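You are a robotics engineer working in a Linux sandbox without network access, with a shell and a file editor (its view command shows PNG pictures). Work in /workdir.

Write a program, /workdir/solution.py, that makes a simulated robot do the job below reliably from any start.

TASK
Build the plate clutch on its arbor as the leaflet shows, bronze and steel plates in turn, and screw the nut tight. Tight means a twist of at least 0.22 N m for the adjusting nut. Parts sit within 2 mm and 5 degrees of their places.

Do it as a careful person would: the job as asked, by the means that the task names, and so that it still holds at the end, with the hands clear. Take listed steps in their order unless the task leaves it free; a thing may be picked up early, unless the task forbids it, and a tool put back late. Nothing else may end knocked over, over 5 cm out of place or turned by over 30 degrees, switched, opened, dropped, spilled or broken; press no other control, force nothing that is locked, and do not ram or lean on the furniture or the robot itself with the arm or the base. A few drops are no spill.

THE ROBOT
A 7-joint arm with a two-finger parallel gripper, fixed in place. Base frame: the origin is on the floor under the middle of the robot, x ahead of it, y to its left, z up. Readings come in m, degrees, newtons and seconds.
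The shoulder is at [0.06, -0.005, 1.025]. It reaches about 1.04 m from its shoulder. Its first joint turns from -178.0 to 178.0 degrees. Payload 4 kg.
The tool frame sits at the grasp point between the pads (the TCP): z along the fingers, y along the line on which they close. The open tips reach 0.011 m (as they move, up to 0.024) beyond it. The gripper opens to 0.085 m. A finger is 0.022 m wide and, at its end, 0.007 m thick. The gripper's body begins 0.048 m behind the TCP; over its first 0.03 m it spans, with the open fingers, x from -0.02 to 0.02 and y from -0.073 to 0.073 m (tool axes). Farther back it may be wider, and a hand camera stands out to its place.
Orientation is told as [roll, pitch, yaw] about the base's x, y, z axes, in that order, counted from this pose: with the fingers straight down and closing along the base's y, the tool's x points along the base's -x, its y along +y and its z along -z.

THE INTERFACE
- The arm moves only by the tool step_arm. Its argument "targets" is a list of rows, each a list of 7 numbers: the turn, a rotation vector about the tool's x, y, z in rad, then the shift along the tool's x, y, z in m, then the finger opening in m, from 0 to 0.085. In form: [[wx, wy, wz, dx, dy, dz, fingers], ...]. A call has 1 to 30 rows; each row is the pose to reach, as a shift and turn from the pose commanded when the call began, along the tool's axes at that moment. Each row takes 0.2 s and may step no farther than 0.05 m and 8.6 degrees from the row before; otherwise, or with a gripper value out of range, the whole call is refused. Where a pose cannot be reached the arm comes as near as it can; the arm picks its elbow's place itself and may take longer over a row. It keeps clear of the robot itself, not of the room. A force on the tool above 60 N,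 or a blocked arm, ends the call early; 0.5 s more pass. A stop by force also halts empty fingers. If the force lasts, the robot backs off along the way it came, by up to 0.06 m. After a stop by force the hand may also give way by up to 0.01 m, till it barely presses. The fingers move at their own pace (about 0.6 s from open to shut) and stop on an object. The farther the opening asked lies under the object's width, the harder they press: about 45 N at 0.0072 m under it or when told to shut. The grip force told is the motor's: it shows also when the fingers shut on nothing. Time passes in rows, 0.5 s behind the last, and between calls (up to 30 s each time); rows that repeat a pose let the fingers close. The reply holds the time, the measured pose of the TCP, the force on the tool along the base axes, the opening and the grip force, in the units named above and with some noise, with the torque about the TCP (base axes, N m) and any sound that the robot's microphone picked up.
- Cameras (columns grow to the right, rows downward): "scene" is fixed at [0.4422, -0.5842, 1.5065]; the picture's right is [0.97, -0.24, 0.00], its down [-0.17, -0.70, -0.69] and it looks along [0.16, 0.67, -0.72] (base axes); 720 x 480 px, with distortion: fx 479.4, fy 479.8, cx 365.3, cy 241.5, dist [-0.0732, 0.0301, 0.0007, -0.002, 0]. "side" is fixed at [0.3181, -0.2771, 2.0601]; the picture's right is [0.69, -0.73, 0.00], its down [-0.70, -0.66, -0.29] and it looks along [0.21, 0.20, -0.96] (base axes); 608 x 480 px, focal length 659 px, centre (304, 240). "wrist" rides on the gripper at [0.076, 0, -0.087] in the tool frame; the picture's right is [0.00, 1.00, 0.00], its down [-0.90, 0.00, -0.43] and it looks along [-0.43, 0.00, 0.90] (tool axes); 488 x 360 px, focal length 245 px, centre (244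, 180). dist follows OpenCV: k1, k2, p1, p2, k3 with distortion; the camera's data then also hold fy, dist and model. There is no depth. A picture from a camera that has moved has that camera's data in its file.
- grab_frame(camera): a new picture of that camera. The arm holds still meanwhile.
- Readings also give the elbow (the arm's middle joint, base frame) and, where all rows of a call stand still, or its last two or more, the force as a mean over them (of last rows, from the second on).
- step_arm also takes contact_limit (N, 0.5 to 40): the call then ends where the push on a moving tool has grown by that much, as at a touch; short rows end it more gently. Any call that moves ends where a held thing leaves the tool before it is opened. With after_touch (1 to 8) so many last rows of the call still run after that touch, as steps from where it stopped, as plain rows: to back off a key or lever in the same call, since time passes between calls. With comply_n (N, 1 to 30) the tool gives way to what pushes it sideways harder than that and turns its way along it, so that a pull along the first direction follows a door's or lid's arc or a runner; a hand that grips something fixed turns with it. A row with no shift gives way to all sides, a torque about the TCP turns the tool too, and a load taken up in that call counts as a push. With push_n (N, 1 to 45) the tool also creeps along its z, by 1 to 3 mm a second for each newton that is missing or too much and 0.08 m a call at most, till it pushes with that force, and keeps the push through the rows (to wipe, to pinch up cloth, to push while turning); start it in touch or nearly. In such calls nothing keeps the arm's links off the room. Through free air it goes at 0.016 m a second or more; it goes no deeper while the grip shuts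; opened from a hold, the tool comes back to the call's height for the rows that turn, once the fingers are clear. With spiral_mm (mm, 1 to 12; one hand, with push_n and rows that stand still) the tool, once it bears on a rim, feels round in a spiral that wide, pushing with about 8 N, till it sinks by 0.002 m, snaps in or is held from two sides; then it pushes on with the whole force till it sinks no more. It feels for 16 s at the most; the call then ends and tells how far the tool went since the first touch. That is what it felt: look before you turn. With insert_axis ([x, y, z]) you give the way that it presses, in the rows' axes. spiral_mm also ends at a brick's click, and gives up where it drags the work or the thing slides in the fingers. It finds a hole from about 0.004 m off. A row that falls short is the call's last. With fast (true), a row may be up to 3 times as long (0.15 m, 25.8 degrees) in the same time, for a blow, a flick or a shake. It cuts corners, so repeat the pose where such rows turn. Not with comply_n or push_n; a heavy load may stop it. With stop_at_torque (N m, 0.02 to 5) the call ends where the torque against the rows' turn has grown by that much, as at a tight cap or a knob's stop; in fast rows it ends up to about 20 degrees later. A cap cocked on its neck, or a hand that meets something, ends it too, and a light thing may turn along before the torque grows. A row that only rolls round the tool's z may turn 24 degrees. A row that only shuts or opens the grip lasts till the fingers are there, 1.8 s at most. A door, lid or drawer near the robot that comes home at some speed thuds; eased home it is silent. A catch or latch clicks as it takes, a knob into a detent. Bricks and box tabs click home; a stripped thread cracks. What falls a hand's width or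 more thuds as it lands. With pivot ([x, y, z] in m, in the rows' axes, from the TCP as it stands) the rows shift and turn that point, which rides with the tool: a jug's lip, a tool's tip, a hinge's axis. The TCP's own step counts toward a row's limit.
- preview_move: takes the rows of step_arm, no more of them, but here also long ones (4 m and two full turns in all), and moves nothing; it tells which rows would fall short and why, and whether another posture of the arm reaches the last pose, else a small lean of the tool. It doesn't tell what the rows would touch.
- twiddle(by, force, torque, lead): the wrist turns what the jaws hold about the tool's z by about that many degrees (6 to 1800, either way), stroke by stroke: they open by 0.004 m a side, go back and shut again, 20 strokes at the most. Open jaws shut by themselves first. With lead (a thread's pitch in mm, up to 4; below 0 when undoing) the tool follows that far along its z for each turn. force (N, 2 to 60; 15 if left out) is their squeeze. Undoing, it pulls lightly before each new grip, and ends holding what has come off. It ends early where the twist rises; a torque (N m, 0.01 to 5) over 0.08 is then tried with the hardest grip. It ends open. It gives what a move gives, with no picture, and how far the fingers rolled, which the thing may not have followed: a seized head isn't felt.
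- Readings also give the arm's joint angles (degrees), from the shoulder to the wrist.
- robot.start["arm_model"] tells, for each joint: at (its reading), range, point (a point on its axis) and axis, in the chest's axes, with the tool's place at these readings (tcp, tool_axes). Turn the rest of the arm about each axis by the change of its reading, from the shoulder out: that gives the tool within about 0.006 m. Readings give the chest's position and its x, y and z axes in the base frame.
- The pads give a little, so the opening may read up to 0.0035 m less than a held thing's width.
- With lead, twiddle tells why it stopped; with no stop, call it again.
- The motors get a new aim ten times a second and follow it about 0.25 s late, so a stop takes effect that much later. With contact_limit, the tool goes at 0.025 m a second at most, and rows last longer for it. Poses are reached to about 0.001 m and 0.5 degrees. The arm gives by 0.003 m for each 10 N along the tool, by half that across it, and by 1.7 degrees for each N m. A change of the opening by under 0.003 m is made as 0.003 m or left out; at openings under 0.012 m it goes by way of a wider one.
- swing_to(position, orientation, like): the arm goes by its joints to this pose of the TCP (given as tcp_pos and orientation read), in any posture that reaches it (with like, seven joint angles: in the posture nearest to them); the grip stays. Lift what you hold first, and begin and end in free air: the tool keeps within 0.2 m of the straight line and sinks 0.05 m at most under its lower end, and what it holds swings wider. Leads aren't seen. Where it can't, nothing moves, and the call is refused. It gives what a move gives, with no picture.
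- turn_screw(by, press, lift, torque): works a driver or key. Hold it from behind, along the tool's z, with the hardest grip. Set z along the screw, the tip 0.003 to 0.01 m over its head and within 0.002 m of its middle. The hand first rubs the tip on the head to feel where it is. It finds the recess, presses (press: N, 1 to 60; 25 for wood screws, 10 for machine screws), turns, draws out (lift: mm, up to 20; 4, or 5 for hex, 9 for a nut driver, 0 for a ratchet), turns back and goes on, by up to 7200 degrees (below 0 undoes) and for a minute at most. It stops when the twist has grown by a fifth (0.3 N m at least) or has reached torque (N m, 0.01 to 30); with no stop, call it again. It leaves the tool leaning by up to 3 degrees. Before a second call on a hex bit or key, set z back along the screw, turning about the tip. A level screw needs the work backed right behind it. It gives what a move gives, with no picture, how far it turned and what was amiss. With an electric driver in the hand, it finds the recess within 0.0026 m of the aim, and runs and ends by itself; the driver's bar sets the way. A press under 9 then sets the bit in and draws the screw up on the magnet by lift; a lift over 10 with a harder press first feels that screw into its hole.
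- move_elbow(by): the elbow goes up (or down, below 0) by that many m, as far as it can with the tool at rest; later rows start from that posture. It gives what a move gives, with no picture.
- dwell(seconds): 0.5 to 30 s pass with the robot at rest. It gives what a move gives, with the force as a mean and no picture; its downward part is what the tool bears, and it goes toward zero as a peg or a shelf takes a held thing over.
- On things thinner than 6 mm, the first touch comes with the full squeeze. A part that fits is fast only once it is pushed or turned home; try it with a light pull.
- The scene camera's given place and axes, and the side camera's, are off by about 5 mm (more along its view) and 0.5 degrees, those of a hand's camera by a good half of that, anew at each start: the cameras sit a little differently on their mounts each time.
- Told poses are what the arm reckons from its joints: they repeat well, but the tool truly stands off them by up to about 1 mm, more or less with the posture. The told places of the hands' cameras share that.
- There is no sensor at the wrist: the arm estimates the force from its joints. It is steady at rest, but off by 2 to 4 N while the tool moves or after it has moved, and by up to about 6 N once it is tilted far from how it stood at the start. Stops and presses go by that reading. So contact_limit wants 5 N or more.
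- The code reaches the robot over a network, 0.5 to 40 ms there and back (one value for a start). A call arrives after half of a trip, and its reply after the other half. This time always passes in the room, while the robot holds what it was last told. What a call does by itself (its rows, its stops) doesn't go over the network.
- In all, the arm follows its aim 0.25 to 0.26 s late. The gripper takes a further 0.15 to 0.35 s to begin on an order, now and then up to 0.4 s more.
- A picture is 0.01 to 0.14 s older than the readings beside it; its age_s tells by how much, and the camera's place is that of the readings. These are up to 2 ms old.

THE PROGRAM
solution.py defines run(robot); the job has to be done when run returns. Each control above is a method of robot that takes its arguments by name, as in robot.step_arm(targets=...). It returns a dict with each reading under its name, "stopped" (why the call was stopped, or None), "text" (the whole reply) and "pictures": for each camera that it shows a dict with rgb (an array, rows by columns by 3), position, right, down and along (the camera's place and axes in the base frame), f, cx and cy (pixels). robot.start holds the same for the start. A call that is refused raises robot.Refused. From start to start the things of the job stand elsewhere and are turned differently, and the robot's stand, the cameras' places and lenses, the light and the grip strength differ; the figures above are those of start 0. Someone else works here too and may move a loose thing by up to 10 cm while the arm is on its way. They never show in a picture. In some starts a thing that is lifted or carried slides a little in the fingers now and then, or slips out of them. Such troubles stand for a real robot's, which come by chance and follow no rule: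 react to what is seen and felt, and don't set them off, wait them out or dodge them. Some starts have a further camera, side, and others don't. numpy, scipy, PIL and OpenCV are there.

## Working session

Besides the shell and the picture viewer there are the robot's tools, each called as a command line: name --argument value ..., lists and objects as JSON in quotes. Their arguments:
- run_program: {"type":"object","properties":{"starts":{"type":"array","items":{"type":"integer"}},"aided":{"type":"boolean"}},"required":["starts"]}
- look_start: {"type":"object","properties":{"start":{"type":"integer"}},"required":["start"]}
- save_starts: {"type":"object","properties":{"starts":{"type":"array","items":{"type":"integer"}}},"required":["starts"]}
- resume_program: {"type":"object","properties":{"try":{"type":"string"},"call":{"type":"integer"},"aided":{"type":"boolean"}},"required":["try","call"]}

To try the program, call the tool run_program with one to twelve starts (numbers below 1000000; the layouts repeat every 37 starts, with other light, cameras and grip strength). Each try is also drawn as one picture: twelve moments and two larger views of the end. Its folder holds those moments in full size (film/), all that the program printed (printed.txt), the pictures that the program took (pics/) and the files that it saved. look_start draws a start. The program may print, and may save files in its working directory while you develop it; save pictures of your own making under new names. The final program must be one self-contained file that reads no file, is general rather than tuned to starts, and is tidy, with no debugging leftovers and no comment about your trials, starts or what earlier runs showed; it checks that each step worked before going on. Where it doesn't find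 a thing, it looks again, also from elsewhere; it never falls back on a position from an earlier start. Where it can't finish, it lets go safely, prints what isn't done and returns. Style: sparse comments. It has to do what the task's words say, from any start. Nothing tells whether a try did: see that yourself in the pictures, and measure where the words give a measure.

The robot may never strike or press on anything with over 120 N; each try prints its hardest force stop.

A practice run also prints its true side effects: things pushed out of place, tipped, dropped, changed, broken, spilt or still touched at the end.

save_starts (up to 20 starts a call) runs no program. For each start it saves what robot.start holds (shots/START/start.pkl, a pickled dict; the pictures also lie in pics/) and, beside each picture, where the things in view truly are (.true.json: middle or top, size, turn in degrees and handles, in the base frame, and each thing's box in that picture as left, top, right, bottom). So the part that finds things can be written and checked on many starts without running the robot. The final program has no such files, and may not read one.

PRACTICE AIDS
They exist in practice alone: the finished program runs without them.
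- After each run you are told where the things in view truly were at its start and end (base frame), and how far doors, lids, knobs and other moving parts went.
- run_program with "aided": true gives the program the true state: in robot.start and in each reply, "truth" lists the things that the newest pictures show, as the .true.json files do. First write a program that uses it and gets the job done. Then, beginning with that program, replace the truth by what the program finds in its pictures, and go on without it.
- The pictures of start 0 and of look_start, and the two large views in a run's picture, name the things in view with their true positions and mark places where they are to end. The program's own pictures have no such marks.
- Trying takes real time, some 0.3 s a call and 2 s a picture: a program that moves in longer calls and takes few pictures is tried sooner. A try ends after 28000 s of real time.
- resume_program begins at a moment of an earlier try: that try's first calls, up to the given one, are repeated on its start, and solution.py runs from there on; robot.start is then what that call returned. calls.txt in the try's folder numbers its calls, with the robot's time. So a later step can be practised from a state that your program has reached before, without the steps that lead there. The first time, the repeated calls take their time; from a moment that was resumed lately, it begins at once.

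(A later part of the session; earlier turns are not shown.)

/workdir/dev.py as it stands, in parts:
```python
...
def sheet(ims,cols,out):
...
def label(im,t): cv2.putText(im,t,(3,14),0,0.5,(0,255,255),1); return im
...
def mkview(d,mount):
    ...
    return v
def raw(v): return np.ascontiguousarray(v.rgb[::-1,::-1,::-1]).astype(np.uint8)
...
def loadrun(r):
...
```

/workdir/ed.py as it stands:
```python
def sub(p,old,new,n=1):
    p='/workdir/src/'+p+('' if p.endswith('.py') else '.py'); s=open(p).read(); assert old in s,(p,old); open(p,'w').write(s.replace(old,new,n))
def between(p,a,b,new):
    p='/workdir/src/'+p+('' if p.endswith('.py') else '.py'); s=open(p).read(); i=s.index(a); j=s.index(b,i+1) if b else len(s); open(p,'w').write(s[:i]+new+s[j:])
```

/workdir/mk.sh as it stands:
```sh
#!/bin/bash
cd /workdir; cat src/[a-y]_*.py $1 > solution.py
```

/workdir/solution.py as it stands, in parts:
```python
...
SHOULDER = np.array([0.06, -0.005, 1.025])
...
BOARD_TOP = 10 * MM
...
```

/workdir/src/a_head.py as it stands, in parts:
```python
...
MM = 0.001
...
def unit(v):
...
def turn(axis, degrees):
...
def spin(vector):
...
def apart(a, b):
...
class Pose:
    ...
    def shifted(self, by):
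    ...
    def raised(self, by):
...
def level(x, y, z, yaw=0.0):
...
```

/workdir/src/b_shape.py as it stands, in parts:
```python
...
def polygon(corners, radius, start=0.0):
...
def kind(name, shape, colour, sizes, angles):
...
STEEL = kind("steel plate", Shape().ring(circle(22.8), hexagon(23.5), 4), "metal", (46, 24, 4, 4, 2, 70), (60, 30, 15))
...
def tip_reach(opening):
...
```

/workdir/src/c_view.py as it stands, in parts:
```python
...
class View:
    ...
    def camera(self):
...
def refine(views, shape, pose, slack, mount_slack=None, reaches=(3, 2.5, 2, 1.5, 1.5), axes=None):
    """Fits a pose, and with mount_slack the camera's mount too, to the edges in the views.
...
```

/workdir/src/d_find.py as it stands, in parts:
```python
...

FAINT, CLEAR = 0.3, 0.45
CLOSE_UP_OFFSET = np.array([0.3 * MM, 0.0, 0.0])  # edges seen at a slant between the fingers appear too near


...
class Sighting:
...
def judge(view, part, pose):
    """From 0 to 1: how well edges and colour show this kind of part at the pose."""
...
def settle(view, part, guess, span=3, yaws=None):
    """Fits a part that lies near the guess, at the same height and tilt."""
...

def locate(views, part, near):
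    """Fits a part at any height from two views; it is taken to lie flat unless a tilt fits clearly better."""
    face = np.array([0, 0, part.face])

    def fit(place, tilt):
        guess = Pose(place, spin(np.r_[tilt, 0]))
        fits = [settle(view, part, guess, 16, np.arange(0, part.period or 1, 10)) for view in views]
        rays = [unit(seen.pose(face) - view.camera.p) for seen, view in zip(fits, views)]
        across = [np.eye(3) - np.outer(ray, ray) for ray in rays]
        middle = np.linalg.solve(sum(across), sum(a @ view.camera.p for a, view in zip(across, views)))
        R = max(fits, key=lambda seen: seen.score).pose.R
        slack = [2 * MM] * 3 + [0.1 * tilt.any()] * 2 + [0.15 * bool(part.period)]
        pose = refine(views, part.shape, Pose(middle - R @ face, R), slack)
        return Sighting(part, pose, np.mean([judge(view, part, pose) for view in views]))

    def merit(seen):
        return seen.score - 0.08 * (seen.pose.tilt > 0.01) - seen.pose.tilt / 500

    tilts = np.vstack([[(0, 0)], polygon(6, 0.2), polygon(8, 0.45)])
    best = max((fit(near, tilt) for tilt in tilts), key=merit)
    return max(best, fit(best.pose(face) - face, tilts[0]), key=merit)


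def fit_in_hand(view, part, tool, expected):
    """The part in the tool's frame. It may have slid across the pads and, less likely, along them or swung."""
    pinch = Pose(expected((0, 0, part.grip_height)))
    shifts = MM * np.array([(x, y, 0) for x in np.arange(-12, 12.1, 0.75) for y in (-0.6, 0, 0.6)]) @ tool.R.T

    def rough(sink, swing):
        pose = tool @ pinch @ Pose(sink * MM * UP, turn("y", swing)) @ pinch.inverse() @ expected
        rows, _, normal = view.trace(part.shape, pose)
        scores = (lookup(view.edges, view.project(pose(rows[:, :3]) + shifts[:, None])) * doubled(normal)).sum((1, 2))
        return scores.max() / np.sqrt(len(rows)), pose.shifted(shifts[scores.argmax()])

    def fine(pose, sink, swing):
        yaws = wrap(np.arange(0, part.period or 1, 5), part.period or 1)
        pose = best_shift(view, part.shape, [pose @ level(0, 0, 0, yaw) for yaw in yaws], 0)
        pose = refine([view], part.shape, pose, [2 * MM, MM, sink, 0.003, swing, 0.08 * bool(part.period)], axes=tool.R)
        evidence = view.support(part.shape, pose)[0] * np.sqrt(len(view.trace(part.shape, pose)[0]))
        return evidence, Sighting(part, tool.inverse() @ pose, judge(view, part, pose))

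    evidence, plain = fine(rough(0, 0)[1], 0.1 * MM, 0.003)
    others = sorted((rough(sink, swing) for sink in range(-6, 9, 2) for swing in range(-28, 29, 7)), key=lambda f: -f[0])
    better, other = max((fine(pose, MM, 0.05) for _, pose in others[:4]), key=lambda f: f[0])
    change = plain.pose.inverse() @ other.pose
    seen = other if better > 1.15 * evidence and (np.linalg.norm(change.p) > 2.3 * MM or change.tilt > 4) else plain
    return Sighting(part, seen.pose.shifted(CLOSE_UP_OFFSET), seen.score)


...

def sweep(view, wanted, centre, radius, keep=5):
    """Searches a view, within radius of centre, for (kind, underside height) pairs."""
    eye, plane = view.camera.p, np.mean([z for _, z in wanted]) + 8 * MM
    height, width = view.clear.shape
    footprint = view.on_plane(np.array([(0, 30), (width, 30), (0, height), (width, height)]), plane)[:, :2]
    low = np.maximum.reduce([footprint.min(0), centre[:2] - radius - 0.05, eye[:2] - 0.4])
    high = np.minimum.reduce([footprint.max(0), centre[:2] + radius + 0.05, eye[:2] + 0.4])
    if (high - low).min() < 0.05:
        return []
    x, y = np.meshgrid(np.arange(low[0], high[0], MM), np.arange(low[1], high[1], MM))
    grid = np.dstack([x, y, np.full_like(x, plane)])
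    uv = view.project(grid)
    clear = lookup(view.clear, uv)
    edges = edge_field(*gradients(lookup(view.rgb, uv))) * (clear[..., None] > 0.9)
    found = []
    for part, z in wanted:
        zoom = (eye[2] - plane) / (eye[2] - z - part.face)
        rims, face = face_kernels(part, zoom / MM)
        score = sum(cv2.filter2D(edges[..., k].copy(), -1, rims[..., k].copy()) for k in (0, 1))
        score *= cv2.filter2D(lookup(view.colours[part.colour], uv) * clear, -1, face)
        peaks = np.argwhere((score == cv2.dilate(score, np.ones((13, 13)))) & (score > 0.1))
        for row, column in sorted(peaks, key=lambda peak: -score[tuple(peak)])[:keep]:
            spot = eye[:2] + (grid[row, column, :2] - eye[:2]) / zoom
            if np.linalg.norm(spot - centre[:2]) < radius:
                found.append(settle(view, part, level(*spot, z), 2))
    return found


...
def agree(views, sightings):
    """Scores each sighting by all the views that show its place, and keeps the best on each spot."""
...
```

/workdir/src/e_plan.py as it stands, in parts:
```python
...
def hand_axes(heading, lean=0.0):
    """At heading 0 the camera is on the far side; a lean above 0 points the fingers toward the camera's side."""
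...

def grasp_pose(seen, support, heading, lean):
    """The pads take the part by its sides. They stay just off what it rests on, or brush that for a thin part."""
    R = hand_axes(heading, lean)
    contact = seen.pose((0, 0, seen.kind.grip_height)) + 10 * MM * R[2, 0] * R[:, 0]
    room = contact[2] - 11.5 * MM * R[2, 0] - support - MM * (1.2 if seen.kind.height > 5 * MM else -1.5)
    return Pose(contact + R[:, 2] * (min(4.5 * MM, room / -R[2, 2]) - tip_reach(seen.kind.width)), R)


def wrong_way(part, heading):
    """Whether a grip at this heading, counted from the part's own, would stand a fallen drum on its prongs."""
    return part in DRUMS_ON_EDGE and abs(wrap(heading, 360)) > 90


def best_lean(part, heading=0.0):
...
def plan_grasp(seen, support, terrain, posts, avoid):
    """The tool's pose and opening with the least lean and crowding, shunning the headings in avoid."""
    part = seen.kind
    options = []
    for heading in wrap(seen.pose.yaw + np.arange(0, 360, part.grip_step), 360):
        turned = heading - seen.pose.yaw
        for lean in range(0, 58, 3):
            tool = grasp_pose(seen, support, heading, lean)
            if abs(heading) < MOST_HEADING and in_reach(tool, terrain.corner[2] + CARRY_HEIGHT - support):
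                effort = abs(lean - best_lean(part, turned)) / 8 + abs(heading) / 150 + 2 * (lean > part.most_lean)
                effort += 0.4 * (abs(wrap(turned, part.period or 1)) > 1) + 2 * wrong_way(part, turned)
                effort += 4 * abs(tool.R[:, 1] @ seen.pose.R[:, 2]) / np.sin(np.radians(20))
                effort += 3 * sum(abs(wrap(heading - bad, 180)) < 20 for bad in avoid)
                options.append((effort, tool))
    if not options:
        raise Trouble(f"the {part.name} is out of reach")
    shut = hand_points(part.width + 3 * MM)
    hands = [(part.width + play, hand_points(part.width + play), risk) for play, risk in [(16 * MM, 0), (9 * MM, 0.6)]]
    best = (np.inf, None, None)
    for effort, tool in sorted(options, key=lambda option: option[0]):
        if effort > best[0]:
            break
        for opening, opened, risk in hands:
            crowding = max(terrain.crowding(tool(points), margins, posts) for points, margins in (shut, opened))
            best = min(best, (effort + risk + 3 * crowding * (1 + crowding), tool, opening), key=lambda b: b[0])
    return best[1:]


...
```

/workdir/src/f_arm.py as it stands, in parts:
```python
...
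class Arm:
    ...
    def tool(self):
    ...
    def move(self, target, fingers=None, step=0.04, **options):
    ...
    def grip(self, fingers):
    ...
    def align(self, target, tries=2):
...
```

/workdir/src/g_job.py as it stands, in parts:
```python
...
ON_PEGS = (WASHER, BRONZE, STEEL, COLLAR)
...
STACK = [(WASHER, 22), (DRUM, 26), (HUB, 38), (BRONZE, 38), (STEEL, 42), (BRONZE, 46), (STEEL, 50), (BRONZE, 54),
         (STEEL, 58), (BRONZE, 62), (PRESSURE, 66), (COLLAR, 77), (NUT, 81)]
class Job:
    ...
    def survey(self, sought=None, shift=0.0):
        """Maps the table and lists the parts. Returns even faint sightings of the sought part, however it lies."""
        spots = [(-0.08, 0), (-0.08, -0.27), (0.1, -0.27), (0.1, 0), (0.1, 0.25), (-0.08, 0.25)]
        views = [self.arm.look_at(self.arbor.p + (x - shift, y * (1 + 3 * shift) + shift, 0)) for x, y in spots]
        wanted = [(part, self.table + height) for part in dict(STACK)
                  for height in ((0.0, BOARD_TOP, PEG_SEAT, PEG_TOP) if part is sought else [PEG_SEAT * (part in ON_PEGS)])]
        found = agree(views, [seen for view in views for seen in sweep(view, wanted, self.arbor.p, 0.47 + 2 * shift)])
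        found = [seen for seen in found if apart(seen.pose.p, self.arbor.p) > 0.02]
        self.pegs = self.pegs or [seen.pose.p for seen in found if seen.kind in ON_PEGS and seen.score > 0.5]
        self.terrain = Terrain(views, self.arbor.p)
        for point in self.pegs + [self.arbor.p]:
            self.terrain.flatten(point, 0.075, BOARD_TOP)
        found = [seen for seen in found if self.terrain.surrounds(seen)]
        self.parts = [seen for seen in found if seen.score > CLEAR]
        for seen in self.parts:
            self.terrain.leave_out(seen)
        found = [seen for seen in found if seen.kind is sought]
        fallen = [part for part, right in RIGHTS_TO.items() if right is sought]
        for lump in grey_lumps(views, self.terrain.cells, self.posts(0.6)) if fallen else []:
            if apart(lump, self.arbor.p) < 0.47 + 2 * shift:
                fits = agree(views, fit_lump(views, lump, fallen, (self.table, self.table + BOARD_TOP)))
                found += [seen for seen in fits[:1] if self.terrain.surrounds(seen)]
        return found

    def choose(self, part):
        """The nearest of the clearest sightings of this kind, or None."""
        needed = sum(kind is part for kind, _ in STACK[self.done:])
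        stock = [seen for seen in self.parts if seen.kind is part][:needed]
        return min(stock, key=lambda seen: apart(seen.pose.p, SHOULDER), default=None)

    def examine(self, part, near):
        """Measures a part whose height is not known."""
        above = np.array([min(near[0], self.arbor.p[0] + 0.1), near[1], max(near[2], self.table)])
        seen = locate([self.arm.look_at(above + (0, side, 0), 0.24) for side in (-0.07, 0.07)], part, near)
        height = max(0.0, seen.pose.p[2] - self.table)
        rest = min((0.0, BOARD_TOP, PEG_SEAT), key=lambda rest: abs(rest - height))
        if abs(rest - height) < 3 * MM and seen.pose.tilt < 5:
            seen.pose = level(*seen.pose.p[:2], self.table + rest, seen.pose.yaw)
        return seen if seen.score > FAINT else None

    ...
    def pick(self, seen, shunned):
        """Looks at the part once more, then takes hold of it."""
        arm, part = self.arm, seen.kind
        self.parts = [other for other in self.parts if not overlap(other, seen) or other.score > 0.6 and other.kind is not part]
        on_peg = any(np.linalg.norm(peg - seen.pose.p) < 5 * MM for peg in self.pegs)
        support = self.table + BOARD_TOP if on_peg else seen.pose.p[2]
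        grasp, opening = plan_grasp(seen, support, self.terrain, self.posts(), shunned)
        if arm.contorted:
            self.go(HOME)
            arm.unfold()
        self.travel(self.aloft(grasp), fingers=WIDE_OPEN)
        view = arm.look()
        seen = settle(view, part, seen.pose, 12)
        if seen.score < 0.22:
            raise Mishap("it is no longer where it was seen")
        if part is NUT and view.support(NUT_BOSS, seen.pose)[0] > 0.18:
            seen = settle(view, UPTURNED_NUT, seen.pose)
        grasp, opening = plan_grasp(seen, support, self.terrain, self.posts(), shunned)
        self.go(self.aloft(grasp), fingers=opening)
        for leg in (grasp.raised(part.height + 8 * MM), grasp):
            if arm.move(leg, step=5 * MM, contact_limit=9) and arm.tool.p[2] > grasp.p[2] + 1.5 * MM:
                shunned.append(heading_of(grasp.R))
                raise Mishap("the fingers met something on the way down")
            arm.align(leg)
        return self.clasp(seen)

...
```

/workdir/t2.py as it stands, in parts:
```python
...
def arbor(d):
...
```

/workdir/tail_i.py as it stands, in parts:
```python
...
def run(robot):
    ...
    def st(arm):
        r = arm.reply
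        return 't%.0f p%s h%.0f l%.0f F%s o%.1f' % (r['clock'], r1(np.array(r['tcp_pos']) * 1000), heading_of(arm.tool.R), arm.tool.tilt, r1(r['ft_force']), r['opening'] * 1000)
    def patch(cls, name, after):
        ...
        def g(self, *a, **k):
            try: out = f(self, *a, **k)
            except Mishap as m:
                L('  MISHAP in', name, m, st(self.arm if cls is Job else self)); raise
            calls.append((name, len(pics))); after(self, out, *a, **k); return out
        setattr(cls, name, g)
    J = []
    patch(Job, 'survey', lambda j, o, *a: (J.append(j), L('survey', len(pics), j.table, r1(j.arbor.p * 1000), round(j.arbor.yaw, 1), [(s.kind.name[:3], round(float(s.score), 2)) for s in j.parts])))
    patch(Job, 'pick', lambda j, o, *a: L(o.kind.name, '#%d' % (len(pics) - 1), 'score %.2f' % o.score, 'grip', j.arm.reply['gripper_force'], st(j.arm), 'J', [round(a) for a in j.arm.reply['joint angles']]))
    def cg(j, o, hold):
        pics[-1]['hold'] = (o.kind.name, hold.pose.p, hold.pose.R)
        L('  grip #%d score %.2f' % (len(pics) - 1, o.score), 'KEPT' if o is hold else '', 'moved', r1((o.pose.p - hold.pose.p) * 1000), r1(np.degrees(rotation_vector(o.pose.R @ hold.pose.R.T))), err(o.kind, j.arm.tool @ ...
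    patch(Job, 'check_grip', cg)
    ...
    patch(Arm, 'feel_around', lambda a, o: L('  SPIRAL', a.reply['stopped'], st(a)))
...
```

View /workdir/v/a.png

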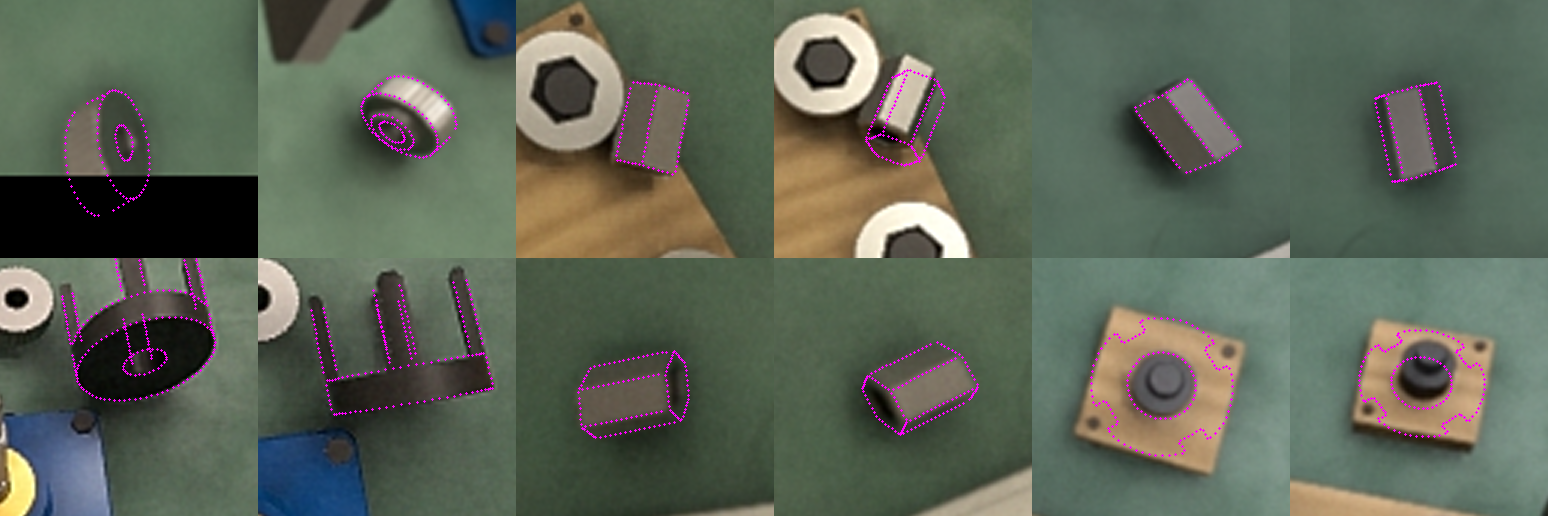

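```bash
cd /workdir; for s in 63 64 65 66 67 70 71 72 74; do echo == $s; grep -E "EXAMINE.*err|MISHAP in pick|ASIDE|left the tool" runs/047_start$s/log.txt | grep -v "stop: .* l[0-9] F.* o[12][0-9]\.[0-9]$" | sed -E "s/np.float64//; s/stop: stopped in row [0-9]+: the held thing left the tool; the commanded pose is/SLIP/; s/MISHAP in pick the fingers//; s/EXAMINE //; s/ F\[.*,/ Fz/; s/ yaw [-0-9.]+//" | cut -c1-120; done
```

```text
== 63
  #30 bronze plate ((0.68), [580.5, 250.1, 758.4], 'err [0.5, 0.1, -0.6] tilt 0.0/0')
  #49 bronze plate ((0.69), [672.3, 250.3, 758.4], 'err [0.3, 0.3, -0.6] tilt 0.0/0')
   missed it t374 p[596.2, 94.1, 774.5] h-80 l3 Fz 10.5] o15.3
  #65 bronze plate ((0.6), [638.6, 88.0, 746.2], 'err [-0.1, 0.2, 0.2] tilt 13.7/13')
   missed it t420 p[639.3, 90.6, 767.5] h-96 l18 Fz 0.6] o15.0
  #75 bronze plate ((0.75), [661.3, 88.8, 739.4], 'err [0.3, -0.2, -0.6] tilt 0.0/0')
  ASIDE [517.3, -34.0, 739.4]
  #90 steel plate ((0.84), [664.6, -184.6, 739.4], 'err [0.6, 0.4, -0.6] tilt 0.0/0')
  #101 bronze plate ((0.4), [682.1, 141.9, 756.7], 'err [0.5, 0.0, -2.5] tilt 26.9/152')
  #111 bronze plate ((0.42), [681.9, 142.4, 757.2], 'err [0.3, 0.7, -2.0] tilt 26.2/152')
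  #121 bronze plate ((0.39), [682.3, 142.6, 758.2], 'err [0.7, 0.8, -1.0] tilt 26.9/152')
== 64
  ASIDE [590.7, 161.9, 739.1]
  #44 steel plate ((0.88), [659.8, -80.8, 739.1], 'err [-0.2, 0.2, -0.9] tilt 0.0/180')
    SLIP  t342 p[668.5, 0.9, 862.0] h28 l0 Fz 0.2] o0.0
  #54 steel plate ((0.85), [671.2, -22.3, 739.1], 'err [0.2, 0.7, -0.9] tilt 0.0/180')
   missed it t384 p[674.1, -21.4, 767.5] h-80 l1 Fz 15.5] o0.0
  #64 steel plate ((0.87), [644.8, -19.1, 739.1], 'err [-0.2, -0.1, -0.9] tilt 0.0/180')
  #92 adjusting nut ((0.78), [644.1, -69.4, 739.1], 'err [0.1, 0.6, -0.4] tilt 0.0/0')
== 65
  #20 washer ((0.86), [575.1, 255.2, 739.9], 'err [1.1, -1.8, -0.1] tilt 0.0/0')
  #35 drum ((0.55), [553.6, 45.3, 739.9], 'err [1.6, -0.7, 0.4] tilt 0.0/0')
  #51 hub ((0.55), [631.2, 164.3, 739.9], 'err [1.2, -0.7, -0.1] tilt 0.0/0')
    SLIP  t288 p[630.4, 164.3, 877.0] h-7 l0 Fz -1.2] o0.0
  #61 hub ((0.55), [645.2, 180.9, 739.9], 'err [1.2, -1.1, -0.1] tilt 0.0/0')
  #80 bronze plate ((0.67), [723.7, 348.9, 758.9], 'err [1.7, -1.1, -0.1] tilt 0.0/0')
  #96 steel plate ((0.85), [653.6, -87.5, 739.9], 'err [0.6, -0.5, -0.1] tilt 0.0/0')
  #113 bronze plate ((0.56), [649.8, 301.2, 749.9], 'err [1.8, -1.8, 0.9] tilt 0.0/180')
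  ASIDE [568.0, 112.6, 739.9]
   missed it t720 p[572.7, 110.5, 764.2] h-0 l0 Fz 11.2] o0.0
  #125 bronze plate ((0.72), [483.1, 106.4, 739.9], 'err [1.1, -1.6, -0.1] tilt 0.0/180')
  #141 thrust collar ((0.76), [702.2, -182.8, 749.9], 'err [0.2, -1.8, 0.9] tilt 0.0/0')
    SLIP  t873 p[694.2, -188.2, 786.9] h30 l42 Fz 0.1] o25.6
  #151 thrust collar ((0.7), [712.5, -177.9, 749.9], 'err [0.5, -0.9, 0.9] tilt 0.0/0')
  ASIDE [592.0, 160.6, 739.9]
== 66
  #30 hub ((0.58), [646.1, 146.3, 739.6], 'err [-0.9, 0.3, -0.4] tilt 0.0/0')
  #52 bronze plate ((0.71), [771.4, 350.6, 758.6], 'err [-0.6, 0.6, -0.4] tilt 0.0/0')
  ASIDE [616.6, 114.3, 739.6]
  #73 bronze plate ((0.81), [634.5, 85.3, 739.6], 'err [-0.5, 0.3, -0.4] tilt 0.0/180')
  #86 steel plate ((0.84), [765.1, -29.7, 749.6], 'err [0.1, 1.3, -1.4] tilt 0.0/0')
    SLIP  t580 p[771.0, 258.6, 854.8] h-24 l15 Fz -0.5] o3.2
  #99 bronze plate ((0.73), [772.4, 258.1, 758.6], 'err [-0.6, 0.1, -0.4] tilt 0.0/0')
  #115 thrust collar ((0.58), [760.7, -169.7, 752.9], 'err [-0.4, 0.7, -1.2] tilt 16.3/16')
    SLIP  t733 p[739.6, -19.5, 862.8] h21 l3 Fz 1.0] o0.0
  #125 thrust collar ((0.65), [670.3, -17.9, 739.6], 'err [-0.7, 1.1, -0.4] tilt 0.0/180')
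    SLIP  t799 p[699.2, -303.4, 841.4] h-60 l3 Fz 0.2] o0.0
  #138 adjusting nut ((0.77), [706.2, -298.5, 739.6], 'err [0.2, 1.5, 0.1] tilt 0.0/0')
    SLIP  t843 p[631.9, 1.5, 866.3] h-11 l3 Fz 0.3] o0.0
  #148 adjusting nut ((0.8), [639.0, -68.3, 739.6], 'err [0.0, 0.7, 0.1] tilt 0.0/0')
  #161 adjusting nut ((0.81), [663.1, -24.7, 739.6], 'err [0.1, 0.3, 0.1] tilt 0.0/0')
== 67
  #30 bronze plate ((0.75), [673.2, 299.4, 758.1], 'err [1.2, -0.6, -0.9] tilt 0.0/0')
  #46 steel plate ((0.82), [595.3, -34.4, 749.1], 'err [0.3, 0.6, 1.1] tilt 0.0/180')
  #65 bronze plate ((0.68), [662.5, 159.5, 742.1], 'err [0.5, 0.2, -3.0] tilt 10.3/11')
  #79 bronze plate ((0.5), [585.9, 177.3, 751.1], 'err [0.1, 1.4, -2.1] tilt 27.3/28')
  #101 adjusting nut ((0.81), [566.5, -96.6, 739.1], 'err [0.5, 0.4, -0.4] tilt 0.0/0')
== 70
  #20 washer ((0.84), [650.5, 59.6, 739.6], 'err [1.5, 0.6, -0.4] tilt 0.0/0')
  #54 bronze plate ((0.8), [733.6, 3.5, 739.6], 'err [1.6, 0.5, -0.4] tilt 0.0/0')
  #70 steel plate ((0.86), [754.8, -217.7, 739.6], 'err [0.8, 0.3, -0.4] tilt 0.0/0')
  #89 pressure plate ((0.67), [652.0, -102.1, 739.6], 'err [1.0, -0.1, 0.1] tilt 0.0/180')
== 71
  #20 washer ((0.85), [500.6, 103.0, 739.9], 'err [-1.4, 1.0, -0.1] tilt 0.0/0')
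  #42 bronze plate ((0.72), [578.5, 250.2, 758.9], 'err [-1.5, 0.2, -0.1] tilt 0.0/0')
   missed it t332 p[584.1, 110.7, 773.4] h110 l3 Fz 8.9] o15.1
  #58 bronze plate ((0.69), [670.9, 250.2, 758.9], 'err [-1.1, 0.2, -0.1] tilt 0.0/0')
   missed it t443 p[547.5, 110.2, 771.9] h83 l3 Fz 9.8] o19.6
  #74 bronze plate ((0.71), [670.7, 158.3, 758.9], 'err [-1.3, 0.3, -0.1] tilt 0.0/0')
  #102 adjusting nut ((0.77), [507.8, -182.3, 739.9], 'err [-1.2, 0.7, 0.4] tilt 0.0/0')
== 72
  #20 washer ((0.82), [433.4, 54.3, 739.5], 'err [0.4, 0.3, -0.5] tilt 0.0/180')
   missed it t173 p[372.9, -10.0, 777.9] h-102 l3 Fz 1.6] o0.0
  #36 hub ((0.55), [383.1, 45.6, 739.5], 'err [0.1, -0.4, -0.5] tilt 0.0/0')
  #49 bronze plate ((0.74), [545.5, 44.8, 739.5], 'err [0.5, -0.2, -0.5] tilt 0.0/0')
  #62 steel plate ((0.6), [620.9, -290.6, 758.5], 'err [0.9, -0.6, -0.5] tilt 0.0/0')
   missed it t438 p[567.5, -270.8, 774.0] h-101 l45 Fz 5.9] o11.5
  #78 steel plate ((0.68), [582.0, -282.3, 749.5], 'err [-0.0, -0.3, 0.5] tilt 0.0/0')
   met something on the way down t481 p[588.1, -283.8, 783.8] h-106 l9 Fz 4.3] o56.3
  #88 steel plate ((0.77), [582.4, -282.4, 749.5], 'err [0.4, -0.4, 0.5] tilt 0.0/0')
  ASIDE [467.3, -85.0, 739.5]
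  #112 bronze plate ((0.63), [576.2, 125.5, 749.5], 'err [0.2, -0.5, 0.5] tilt 0.0/180')
    SLIP  t707 p[572.2, 127.6, 862.2] h-34 l27 Fz -0.1] o16.8
  #122 bronze plate ((0.65), [577.9, 126.0, 749.5], 'err [-0.1, -0.0, 0.5] tilt 0.0/180')
    SLIP  t752 p[573.2, 130.4, 790.6] h-34 l39 Fz 1.3] o46.4
  #132 bronze plate ((0.66), [578.2, 126.3, 749.5], 'err [0.2, 0.3, 0.5] tilt 0.0/180')
    SLIP t808 p[462.8, -89.7, 793.4] h45 l39 Fz 1.9] o2.9
  #142 bronze plate ((0.75), [469.0, -83.1, 739.5], 'err [0.0, -0.1, -0.5] tilt 0.0/180')
  #158 pressure plate ((0.63), [589.9, -156.3, 744.2], 'err [0.0, -0.4, -0.5] tilt 12.4/12')
  #174 adjusting nut ((0.71), [417.4, -336.7, 739.5], 'err [0.4, 0.3, 0.0] tilt 0.0/180')
  ASIDE [443.3, 11.0, 739.5]
  ASIDE [467.3, -85.0, 739.5]
  #189 adjusting nut ((0.8), [465.3, -81.0, 739.5], 'err [0.3, -0.0, 0.0] tilt 0.0/0')
== 74
  #23 washer ((0.9), [607.3, 52.4, 739.9], 'err [-0.7, 0.4, -0.1] tilt 0.0/180')
   missed it t143 p[523.8, 13.2, 764.0] h-23 l1 Fz 19.6] o0.0
  #35 drum ((0.65), [482.3, 29.9, 739.9], 'err [-0.7, 0.9, 0.4] tilt 0.0/0')
    SLIP  t345 p[657.5, -97.9, 857.7] h-3 l0 Fz 0.1] o0.0
  #60 steel plate ((0.91), [656.4, -133.4, 739.9], 'err [-0.6, 0.6, -0.1] tilt 0.0/0')
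  #82 bronze plate ((0.8), [671.8, 138.0, 739.9], 'err [-0.2, 0.0, -0.1] tilt 0.0/0')
    SLIP  t536 p[672.7, 137.7, 859.5] h-79 l0 Fz 0.7] o36.8
  #92 bronze plate ((0.86), [675.9, 140.6, 739.9], 'err [-0.1, 0.6, -0.1] tilt 0.0/0')
  ASIDE [566.6, 16.2, 739.9]
  #116 adjusting nut ((0.76), [552.8, 17.0, 739.9], 'err [-0.2, 1.0, 0.4] tilt 0.0/180')
  ASIDE [566.6, -79.8, 739.9]
```

```bash
cd /workdir; awk '$2>376 && $2<386' runs/047_start64/calls.txt | cut -c1-100; grep -B3 -A3 "t384" runs/047_start64/log.txt | cut -c1-200; python3 - <<'E'
exec(open('dev.py').read())
d=loadrun('047_start64'); ims=[]
for i in (54,55,56,57):
    v=mkview(d['pics'][i],d['mount']); ims.append(label(raw(v),str(i))); print(i,v.state,[t for t in v.truth if t['name'].startswith('steel') and t['centre'][2]<.75])
sheet(ims,4,'v/a.png')
E
```

```text
304 376.5 s step_arm
305 377.2 s step_arm
306 377.9 s step_arm
307 378.7 s step_arm
308 379.8 s step_arm
309 380.6 s step_arm
310 381.3 s step_arm
311 382.0 s step_arm
312 383.8 s step_arm
313 384.5 s step_arm
  TRUE_DRUM #46 [0.0] t345 p[674.8, 60.0, 864.2] h-0 l0 F[0.2, 0.9, 0.1] o85.1
survey 53 0.7391000000000001 [674.7, 59.9, 739.1] -0.2 [('ste', 0.91), ('ste', 0.87), ('bro', 0.8), ('thr', 0.8), ('bro', 0.76), ('adj', 0.74), ('pre', 0.72), ('thr', 0.49), ('thr', 0.45)]
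  EXAMINE #54 steel plate (np.float64(0.85), [671.2, -22.3, 739.1], 'err [0.2, 0.7, -0.9] yaw -0.0 tilt 0.0/180')
  MISHAP in pick the fingers missed it t384 p[674.1, -21.4, 767.5] h-80 l1 F[0.2, 0.7, 15.5] o0.0
  TRUE_DRUM #56 [0.0] t391 p[675.4, 59.6, 863.4] h-0 l0 F[-1.0, 1.5, 0.8] o85.1
survey 63 0.7391000000000001 [674.7, 59.9, 739.1] -0.2 [('ste', 0.91), ('ste', 0.87), ('bro', 0.81), ('thr', 0.8), ('bro', 0.76), ('adj', 0.75), ('pre', 0.7), ('thr', 0.48), ('thr', 0.46)]
  EXAMINE #64 steel plate (np.float64(0.87), [644.8, -19.1, 739.1], 'err [-0.2, -0.1, -0.9] yaw -0.2 tilt 0.0/180')
54 {'tcp_pos': [0.6322, 0.0459, 0.8789], 'orientation': [0.0, 12.2, -176.7], 'opening': 0.0851, 'clock': 366.0} [{'name': 'steel clutch plate', 'centre': [0.671, -0.023, 0.742], 'size': [0.046, 0.046, 0.004], 'yaw': 10.0, 'tilt': 180, 'foot_top_z': [0.74, 0.744]}]
55 {'tcp_pos': [0.6716, -0.0228, 0.8616], 'orientation': [0.0, -0.1, 100.0], 'opening': 0.0851, 'clock': 370.0} [{'name': 'steel clutch plate', 'centre': [0.671, -0.023, 0.742], 'size': [0.046, 0.046, 0.004], 'yaw': 10.0, 'tilt': 180, 'foot_top_z': [0.74, 0.744]}]
56 {'tcp_pos': [0.6754, 0.0596, 0.8634], 'orientation': [-0.1, 0.3, 179.9], 'opening': 0.0851, 'clock': 391.4} [{'name': 'steel clutch plate', 'centre': [0.645, -0.019, 0.742], 'size': [0.046, 0.046, 0.004], 'yaw': 10.0, 'tilt': 180, 'foot_top_z': [0.74, 0.744]}]
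57 {'tcp_pos': [0.5604, 0.0569, 0.9384], 'orientation': [-0.2, 12.0, -175.0], 'opening': 0.0851, 'clock': 393.6} [{'name': 'steel clutch plate', 'centre': [0.645, -0.019, 0.742], 'size': [0.046, 0.046, 0.004], 'yaw': 10.0, 'tilt': 180, 'foot_top_z': [0.74, 0.744]}]
```

View /workdir/v/a.png

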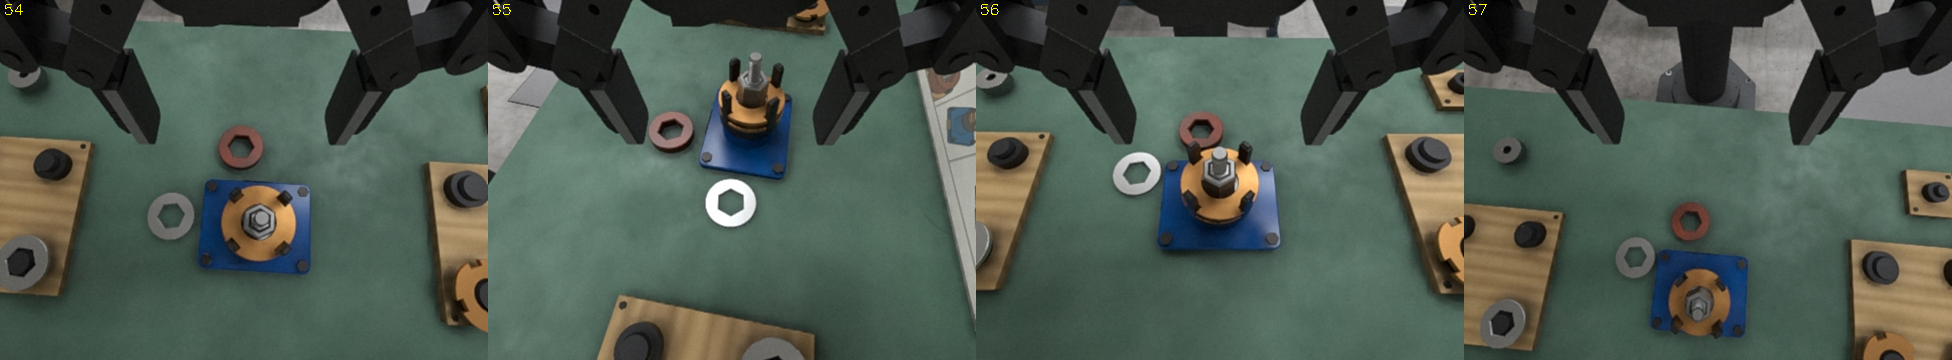

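```bash
cd /workdir; cat > ex1.py <<'E'

def run(robot):
    job = Job(robot); arm = job.arm; arm.fingers = robot.start['opening']; o0 = arm.fingers
    def rep(tag):
        r = robot.grab_frame(camera='wrist')
        t = [(np.round(np.array(t['centre']) * 1000, 1).tolist(), t.get('tilt')) for t in r['truth'] if t['name'] == 'steel clutch plate' and abs(t['centre'][1] + .02) < .04]
        print(tag, np.round(arm.tool.p * 1000, 1), arm.reply['orientation'], arm.reply['ft_force'], arm.reply['opening'], arm.reply['gripper_force'], t)
        return np.array(t[0][0]) / 1000
    c0 = rep('start'); g0 = arm.goal; c = c0
    for k, (dx, dz, stages) in enumerate([(0, 0, [0]), (0, 0, [0]), (2, 0, [0]), (-2, 0, [0]), (2, -2, [0]), (-2, -2, [0]), (2, 0, [.044, 0]), (-2, 0, [.044, 0]), (2, 1.5, [.044, 0]), (-2, 1.5, [.044, 0]), (2, 1.5, [0]), (-2, 1.5, [0])]):
        g = g0.shifted((c - c0) * (1, 1, 0) + MM * np.array([dx, 0, dz]))
        arm.move(g.raised(.01), o0); arm.move(g, step=.005); arm.align(g)
        for o in stages: arm.grip(o)
        c = rep('%s %s %s' % (dx, dz, stages))
        arm.grip(o0); arm.move(arm.goal.raised(.01))
E
./mk.sh ex1.py
```

```text
(no output)
```

resume_program --try "047_start64" --call 311 --aided true

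```text
start 64: the program ran to its end; ended at 485 s after 105 calls; force stops 0; side effects: none; picture: runs/048_start64/film.png
truly, at the start (base frame, m): clutch washer middle [0.538, 0.33, 0.761], turned -90.0 degrees; clutch drum middle [0.787, 0.072, 0.762], turned -72.0 degrees; clutch hub middle [0.804, 0.178, 0.756], turned -104.0 degrees; bronze clutch plate middle [0.63, 0.35, 0.761], turned -90.0 degrees; steel clutch plate middle [0.63, -0.14, 0.761], turned -73.0 degrees; bronze clutch plate middle [0.63, 0.258, 0.761], turned -68.0 degrees; steel clutch plate middle [0.63, -0.225, 0.761], turned -39.0 degrees; bronze clutch plate middle [0.722, 0.35, 0.761], turned -46.0 degrees; steel clutch plate middle [0.72, -0.14, 0.761], turned -5.0 degrees; bronze clutch plate middle [0.722, 0.258, 0.761], turned -24.0 degrees; pressure plate middle [0.598, 0.041, 0.745], turned -61.0 degrees; thrust collar middle [0.72, -0.225, 0.761], turned -90.0 degrees; adjusting nut middle [0.532, -0.195, 0.747], turned -43.0 degrees
truly, at the end (base frame, m): clutch washer middle [0.675, 0.06, 0.764], turned -90.0 degrees; clutch drum middle [0.675, 0.06, 0.788], turned 0.0 degrees; clutch hub middle [0.675, 0.06, 0.794], turned -90.0 degrees; bronze clutch plate middle [0.675, 0.06, 0.788], turned -90.0 degrees; steel clutch plate middle [0.675, 0.06, 0.784], turned -91.0 degrees; bronze clutch plate middle [0.675, 0.059, 0.78], turned -90.0 degrees; steel clutch plate middle [0.77, -0.009, 0.742], turned 11.0 degrees; bronze clutch plate middle [0.722, 0.35, 0.761], turned -46.0 degrees; steel clutch plate middle [0.72, -0.14, 0.761], turned -5.0 degrees; bronze clutch plate middle [0.722, 0.258, 0.761], turned -24.0 degrees; pressure plate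 middle [0.598, 0.041, 0.745], turned -61.0 degrees; thrust collar middle [0.72, -0.225, 0.761], turned -90.0 degrees; adjusting nut middle [0.532, -0.195, 0.747], turned -43.0 degrees; clutch leaflet middle [0.96, -0.015, 0.873], turned -89.0 degrees; parts bin middle [1.01, -0.325, 0.802], turned -90.0 degrees; short gear shaft middle [0.755, -0.427, 0.78], turned -90.0 degrees
start [670.8 -23.1 761.8] [0.1, 0.0, 99.9] [0.1, -0.3, 9.4] 0.0627 1.6 [([618.0, -25.0, 742.0], 180)]
0 0 [0] [675.1 -23.5 767.5] [-1.1, 0.2, 99.7] [1.9, 1.2, 13.7] 0.0 30.6 [([651.0, -22.0, 742.0], 180)]
0 0 [0] [704.2 -19.5 763.7] [-0.2, -0.1, 99.8] [-0.7, 0.5, 5.2] 0.0 28.5 [([641.0, -23.0, 742.0], 180)]
2 0 [0] [699.5 -21.7 767.3] [-0.6, 0.1, 99.7] [1.5, 1.5, 14.5] 0.0 30.6 [([676.0, -19.0, 742.0], 180)]
-2 0 [0] [729.8 -17.8 767.6] [-0.5, 0.2, 100.0] [0.4, 0.4, 13.2] 0.0 30.5 [([707.0, -17.0, 742.0], 180)]
2 -2 [0] [762.3 -15.9 763.6] [-0.3, 0.0, 99.6] [-1.8, 1.6, 9.1] 0.0 26.9 [([699.0, -18.0, 742.0], 180)]
-2 -2 [0] [754.2 -15.9 767.5] [-1.2, 0.1, 100.2] [-1.0, 0.6, 17.6] 0.0 29.9 [([730.0, -15.0, 742.0], 180)]
2 0 [0.044, 0] [784.5 -13.2 763.5] [0.0, 0.0, 100.0] [-0.9, 1.0, 4.2] 0.0 30.3 [([720.0, -17.0, 742.0], 180)]
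-2 0 [0.044, 0] [772.4 -14.7 767.7] [-0.6, 0.2, 99.8] [0.1, 1.5, 13.0] 0.0 27.8 [([748.0, -12.0, 742.0], 180)]
2 1.5 [0.044, 0] [796.3 -10.6 764.8] [-0.5, 0.1, 99.8] [0.8, 2.6, 1.0] 0.0 28.5 [([742.0, -13.0, 742.0], 180)]
-2 1.5 [0.044, 0] [793.5 -11.1 767.7] [-0.1, 0.1, 100.1] [-1.0, 0.0, 5.9] 0.0 30.5 [([772.0, -8.0, 742.0], 180)]
2 1.5 [0] [797.1  -9.5 770.6] [-0.7, 0.3, 100.2] [0.3, 0.2, 1.2] 0.0 27.3 [([770.0, -9.0, 742.0], 180)]
-2 1.5 [0] [799.9  -9.  776. ] [-1.3, 0.4, 99.8] [0.0, 0.3, 1.1] 0.0 27.3 [([770.0, -9.0, 742.0], 180)]
```

```bash
cd /workdir; cat > e4.py <<'E'
exec(open('ed.py').read())
between('e_plan','def grasp_pose(','def wrong_way(','''def grasp_pose(seen, support, heading, lean):
    """The pads take the part by its sides, just off what it rests on. For a thin part their lowest corner brushes that."""
    R = hand_axes(heading, lean)
    _, across, along = seen.pose.R[:, 2] @ R
    R = R @ turn("x", -np.degrees(np.arctan(across / along)))
    middle, slope = seen.pose((0, 0, seen.kind.grip_height)), R[2, 0]
    thin = middle[2] - support < 3 * MM
    contact = middle + R[:, 0] * MM * (min(9, 45 * slope) if thin else 10 * slope)
    room = contact[2] - 11.5 * MM * slope - support + MM * (1.5 if thin else -1.2)
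    return Pose(contact + R[:, 2] * (min(4.5 * MM, room / -R[2, 2]) - tip_reach(seen.kind.width)), R)


''')
sub('e_plan','''                effort += 4 * abs(tool.R[:, 1] @ seen.pose.R[:, 2]) / np.sin(np.radians(20))
''','''                effort += 6 * abs(tool.R[2, 1])
''')
sub('d_find','FAINT, CLEAR = 0.3, 0.45\n','FAINT, CLEAR = 0.3, 0.45\nTILTS = [spin(np.r_[tilt, 0]) for tilt in np.vstack([polygon(6, 0.2), polygon(8, 0.45)])]\n')
between('d_find','def locate(','def fit_in_hand(','''def merit(seen):
    """A part is taken to lie flat unless a tilt fits clearly better."""
    return seen.score - 0.08 * (seen.pose.tilt > 0.01) - seen.pose.tilt / 500


def locate(views, part, near):
    """Fits a part at any height and tilt from two views."""
    face = np.array([0, 0, part.face])

    def fit(guess):
        fits = [settle(view, part, guess, 16, np.arange(0, part.period or 1, 10)) for view in views]
        rays = [unit(seen.pose(face) - view.camera.p) for seen, view in zip(fits, views)]
        across = [np.eye(3) - np.outer(ray, ray) for ray in rays]
        middle = np.linalg.lstsq(sum(across), sum(a @ view.camera.p for a, view in zip(across, views)), rcond=None)[0]
        R = max(fits, key=lambda seen: seen.score).pose.R
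        slack = [2 * MM] * 3 + [0.1 * (guess.tilt > 0)] * 2 + [0.15 * bool(part.period)]
        pose = refine(views, part.shape, Pose(middle - R @ face, R), slack)
        return Sighting(part, pose, np.mean([judge(view, part, pose) for view in views]))

    best = max((fit(Pose(near, R)) for R in [np.eye(3)] + TILTS), key=merit)
    return max(best, fit(Pose(best.pose(face) - face)), key=merit)


def lean_over(view, seen):
    """The sighting, or a steeply tilted one in its place that fits better."""
    yaws = seen.pose.yaw + np.array([-8, 0, 8] if seen.kind.period else [0])
    return max([seen] + [settle(view, seen.kind, Pose(seen.pose.p, R), 4, yaws) for R in TILTS[6:]], key=merit)


''')
sub('d_find','''def sweep(view, wanted, centre, radius, keep=5):
    """Searches a view, within radius of centre, for (kind, underside height) pairs."""''','''def sweep(view, wanted, centre, radius, sought, keep=5):
    """Searches a view, within radius of centre, for (kind, underside height) pairs. The sought kind may lean."""''')
sub('d_find','''                found.append(settle(view, part, level(*spot, z), 2))
''','''                seen = settle(view, part, level(*spot, z), 2)
                found.append(lean_over(view, seen) if part is sought and seen.score < CLEAR else seen)
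''')
sub('g_job','''        found = agree(views, [seen for view in views for seen in sweep(view, wanted, self.arbor.p, 0.47 + 2 * shift)])
''','''        radius = 0.47 + 2 * shift
        found = agree(views, [seen for view in views for seen in sweep(view, wanted, self.arbor.p, radius, sought)])
''')
sub('g_job','if apart(lump, self.arbor.p) < 0.47 + 2 * shift:','if apart(lump, self.arbor.p) < radius:')
between('g_job','    def choose(','    def examine(','''    def on_peg(self, seen):
        return any(np.linalg.norm(peg - seen.pose.p) < 5 * MM for peg in self.pegs)

    def choose(self, part):
        """The nearest of the clearest sightings of this kind, or None."""
        needed = sum(kind is part for kind, _ in STACK[self.done:])
        stock = [seen for seen in self.parts if seen.kind is part][:needed]
        seen = min(stock, key=lambda seen: apart(seen.pose.p, SHOULDER), default=None)
        if seen and part in ON_PEGS and not self.on_peg(seen):
            return self.examine(part, seen.pose.p)
        return seen

''')
sub('g_job','''        on_peg = any(np.linalg.norm(peg - seen.pose.p) < 5 * MM for peg in self.pegs)
        support = self.table + BOARD_TOP if on_peg else seen.pose.p[2]
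''','''        support = self.table + BOARD_TOP if self.on_peg(seen) else seen.pose.p[2]
''')
E
python3 e4.py; python3 t27.py; cat > ex1.py <<'E'

def run(robot):
    job = Job(robot); arm = job.arm; arm.fingers = robot.start['opening']
    def rep():
        r = robot.grab_frame(camera='wrist')
        t = [t for t in r['truth'] if t['name'] == 'steel clutch plate' and abs(t['centre'][1] + .03) < .06 and t['centre'][0] < .69]
        return np.array(t[0]['centre']), t[0]['tilt']
    c, _ = rep(); arm.move(arm.goal.raised(.06), .062)
    for lean in (0, 6, 12, 21, 30, 42):
        out = []
        for dx in (-1.7, 0, 1.7):
            s = Sighting(STEEL, level(c[0], c[1] + dx * MM, .7391), 1)
            g = grasp_pose(s, .7391, 70, lean)
            arm.move(g.raised(.03), .062); arm.move(g.raised(.012)); arm.move(g, step=.005); arm.align(g)
            arm.grip(0.0); o = arm.reply['opening']
            arm.move(g.raised(.02), step=.007); arm.move(g.raised(.021)); c2, tilt = rep()
            out.append((round(o * 1000, 1), round(arm.reply['opening'] * 1000, 1), round(c2[2] * 1000), tilt))
            arm.move(g.raised(.001), step=.007); arm.grip(.062); arm.move(g.raised(.03)); c, _ = rep()
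        print(lean, out)
E
./mk.sh ex1.py
```

```text
047_start65 8s [('adjusting nut', [-106, 389, 10], 0, 0.52), ('adjusting nut', [-13, 387, 19], 0, 0.5), ('nut on edge', [-106, 294, 0], 137, 0.32), ('nut on edge', [-1, 1, 0], -59, 0.48)]
047_start68 9s [('toppled hub', [4, 5, -10], 136, 0.51)]
047_start69 9s [('hub', [-261, 311, 18], 8, 0.37), ('toppled hub', [1, 2, -1], 12, 0.66)]
047_start73 39s [('drum on edge', [16, 2, -1], 2, 0.55)]
044_start54 9s [('toppled hub', [0, 1, 0], 96, 0.42)]
047_start63 9s [('bronze plate', [2, -2, 24], 0, 0.52), ('bronze plate', [-196, 90, -1], 0, 0.32)]
```

resume_program --try "047_start64" --call 311 --aided true

```text
start 64: the program ran to its end; ended at 600 s after 247 calls; force stops 0; side effects: none; picture: runs/049_start64/film.png
truly, at the start (base frame, m): clutch washer middle [0.538, 0.33, 0.761], turned -90.0 degrees; clutch drum middle [0.787, 0.072, 0.762], turned -72.0 degrees; clutch hub middle [0.804, 0.178, 0.756], turned -104.0 degrees; bronze clutch plate middle [0.63, 0.35, 0.761], turned -90.0 degrees; steel clutch plate middle [0.63, -0.14, 0.761], turned -73.0 degrees; bronze clutch plate middle [0.63, 0.258, 0.761], turned -68.0 degrees; steel clutch plate middle [0.63, -0.225, 0.761], turned -39.0 degrees; bronze clutch plate middle [0.722, 0.35, 0.761], turned -46.0 degrees; steel clutch plate middle [0.72, -0.14, 0.761], turned -5.0 degrees; bronze clutch plate middle [0.722, 0.258, 0.761], turned -24.0 degrees; pressure plate middle [0.598, 0.041, 0.745], turned -61.0 degrees; thrust collar middle [0.72, -0.225, 0.761], turned -90.0 degrees; adjusting nut middle [0.532, -0.195, 0.747], turned -43.0 degrees
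truly, at the end (base frame, m): clutch drum middle [0.675, 0.06, 0.788], turned 0.0 degrees; clutch hub middle [0.675, 0.06, 0.794], turned -90.0 degrees; bronze clutch plate middle [0.675, 0.06, 0.788], turned -90.0 degrees; steel clutch plate middle [0.675, 0.06, 0.784], turned -91.0 degrees; bronze clutch plate middle [0.675, 0.059, 0.78], turned -90.0 degrees; steel clutch plate middle [0.608, -0.023, 0.742], turned 4.0 degrees; bronze clutch plate middle [0.722, 0.35, 0.761], turned -46.0 degrees; steel clutch plate middle [0.72, -0.14, 0.761], turned -5.0 degrees; bronze clutch plate middle [0.722, 0.258, 0.761], turned -24.0 degrees; pressure plate middle [0.598, 0.041, 0.745], turned -61.0 degrees; thrust collar middle [0.72, -0.225, 0.761], turned -90.0 degrees; adjusting nut middle [0.532, -0.195, 0.747], turned -43.0 degrees; clutch leaflet middle [0.96, -0.015, 0.873], turned -89.0 degrees; flanged bush middle [0.675, -0.42, 0.751], turned -90.0 degrees; gear spacer middle [0.595, -0.45, 0.748], turned -90.0 degrees; short gear shaft middle [0.755, -0.427, 0.78], turned -90.0 degrees
0 [(45.6, 34.4, 742, 180), (45.6, 45.6, 761, 180), (45.6, 45.6, 761, 180)]
6 [(45.6, 45.6, 760, 180), (45.6, 45.6, 761, 180), (45.6, 45.6, 762, 180)]
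12 [(45.6, 45.6, 761, 180), (45.6, 45.6, 762, 180), (45.6, 45.6, 760, 180)]
21 [(45.6, 45.6, 761, 179), (45.6, 45.6, 761, 180), (45.6, 45.6, 761, 180)]
30 [(45.6, 45.6, 761, 180), (45.6, 45.6, 761, 180), (45.6, 45.6, 760, 180)]
42 [(45.1, 45.1, 760, 180), (45.6, 45.6, 761, 180), (45.6, 45.6, 761, 180)]
```

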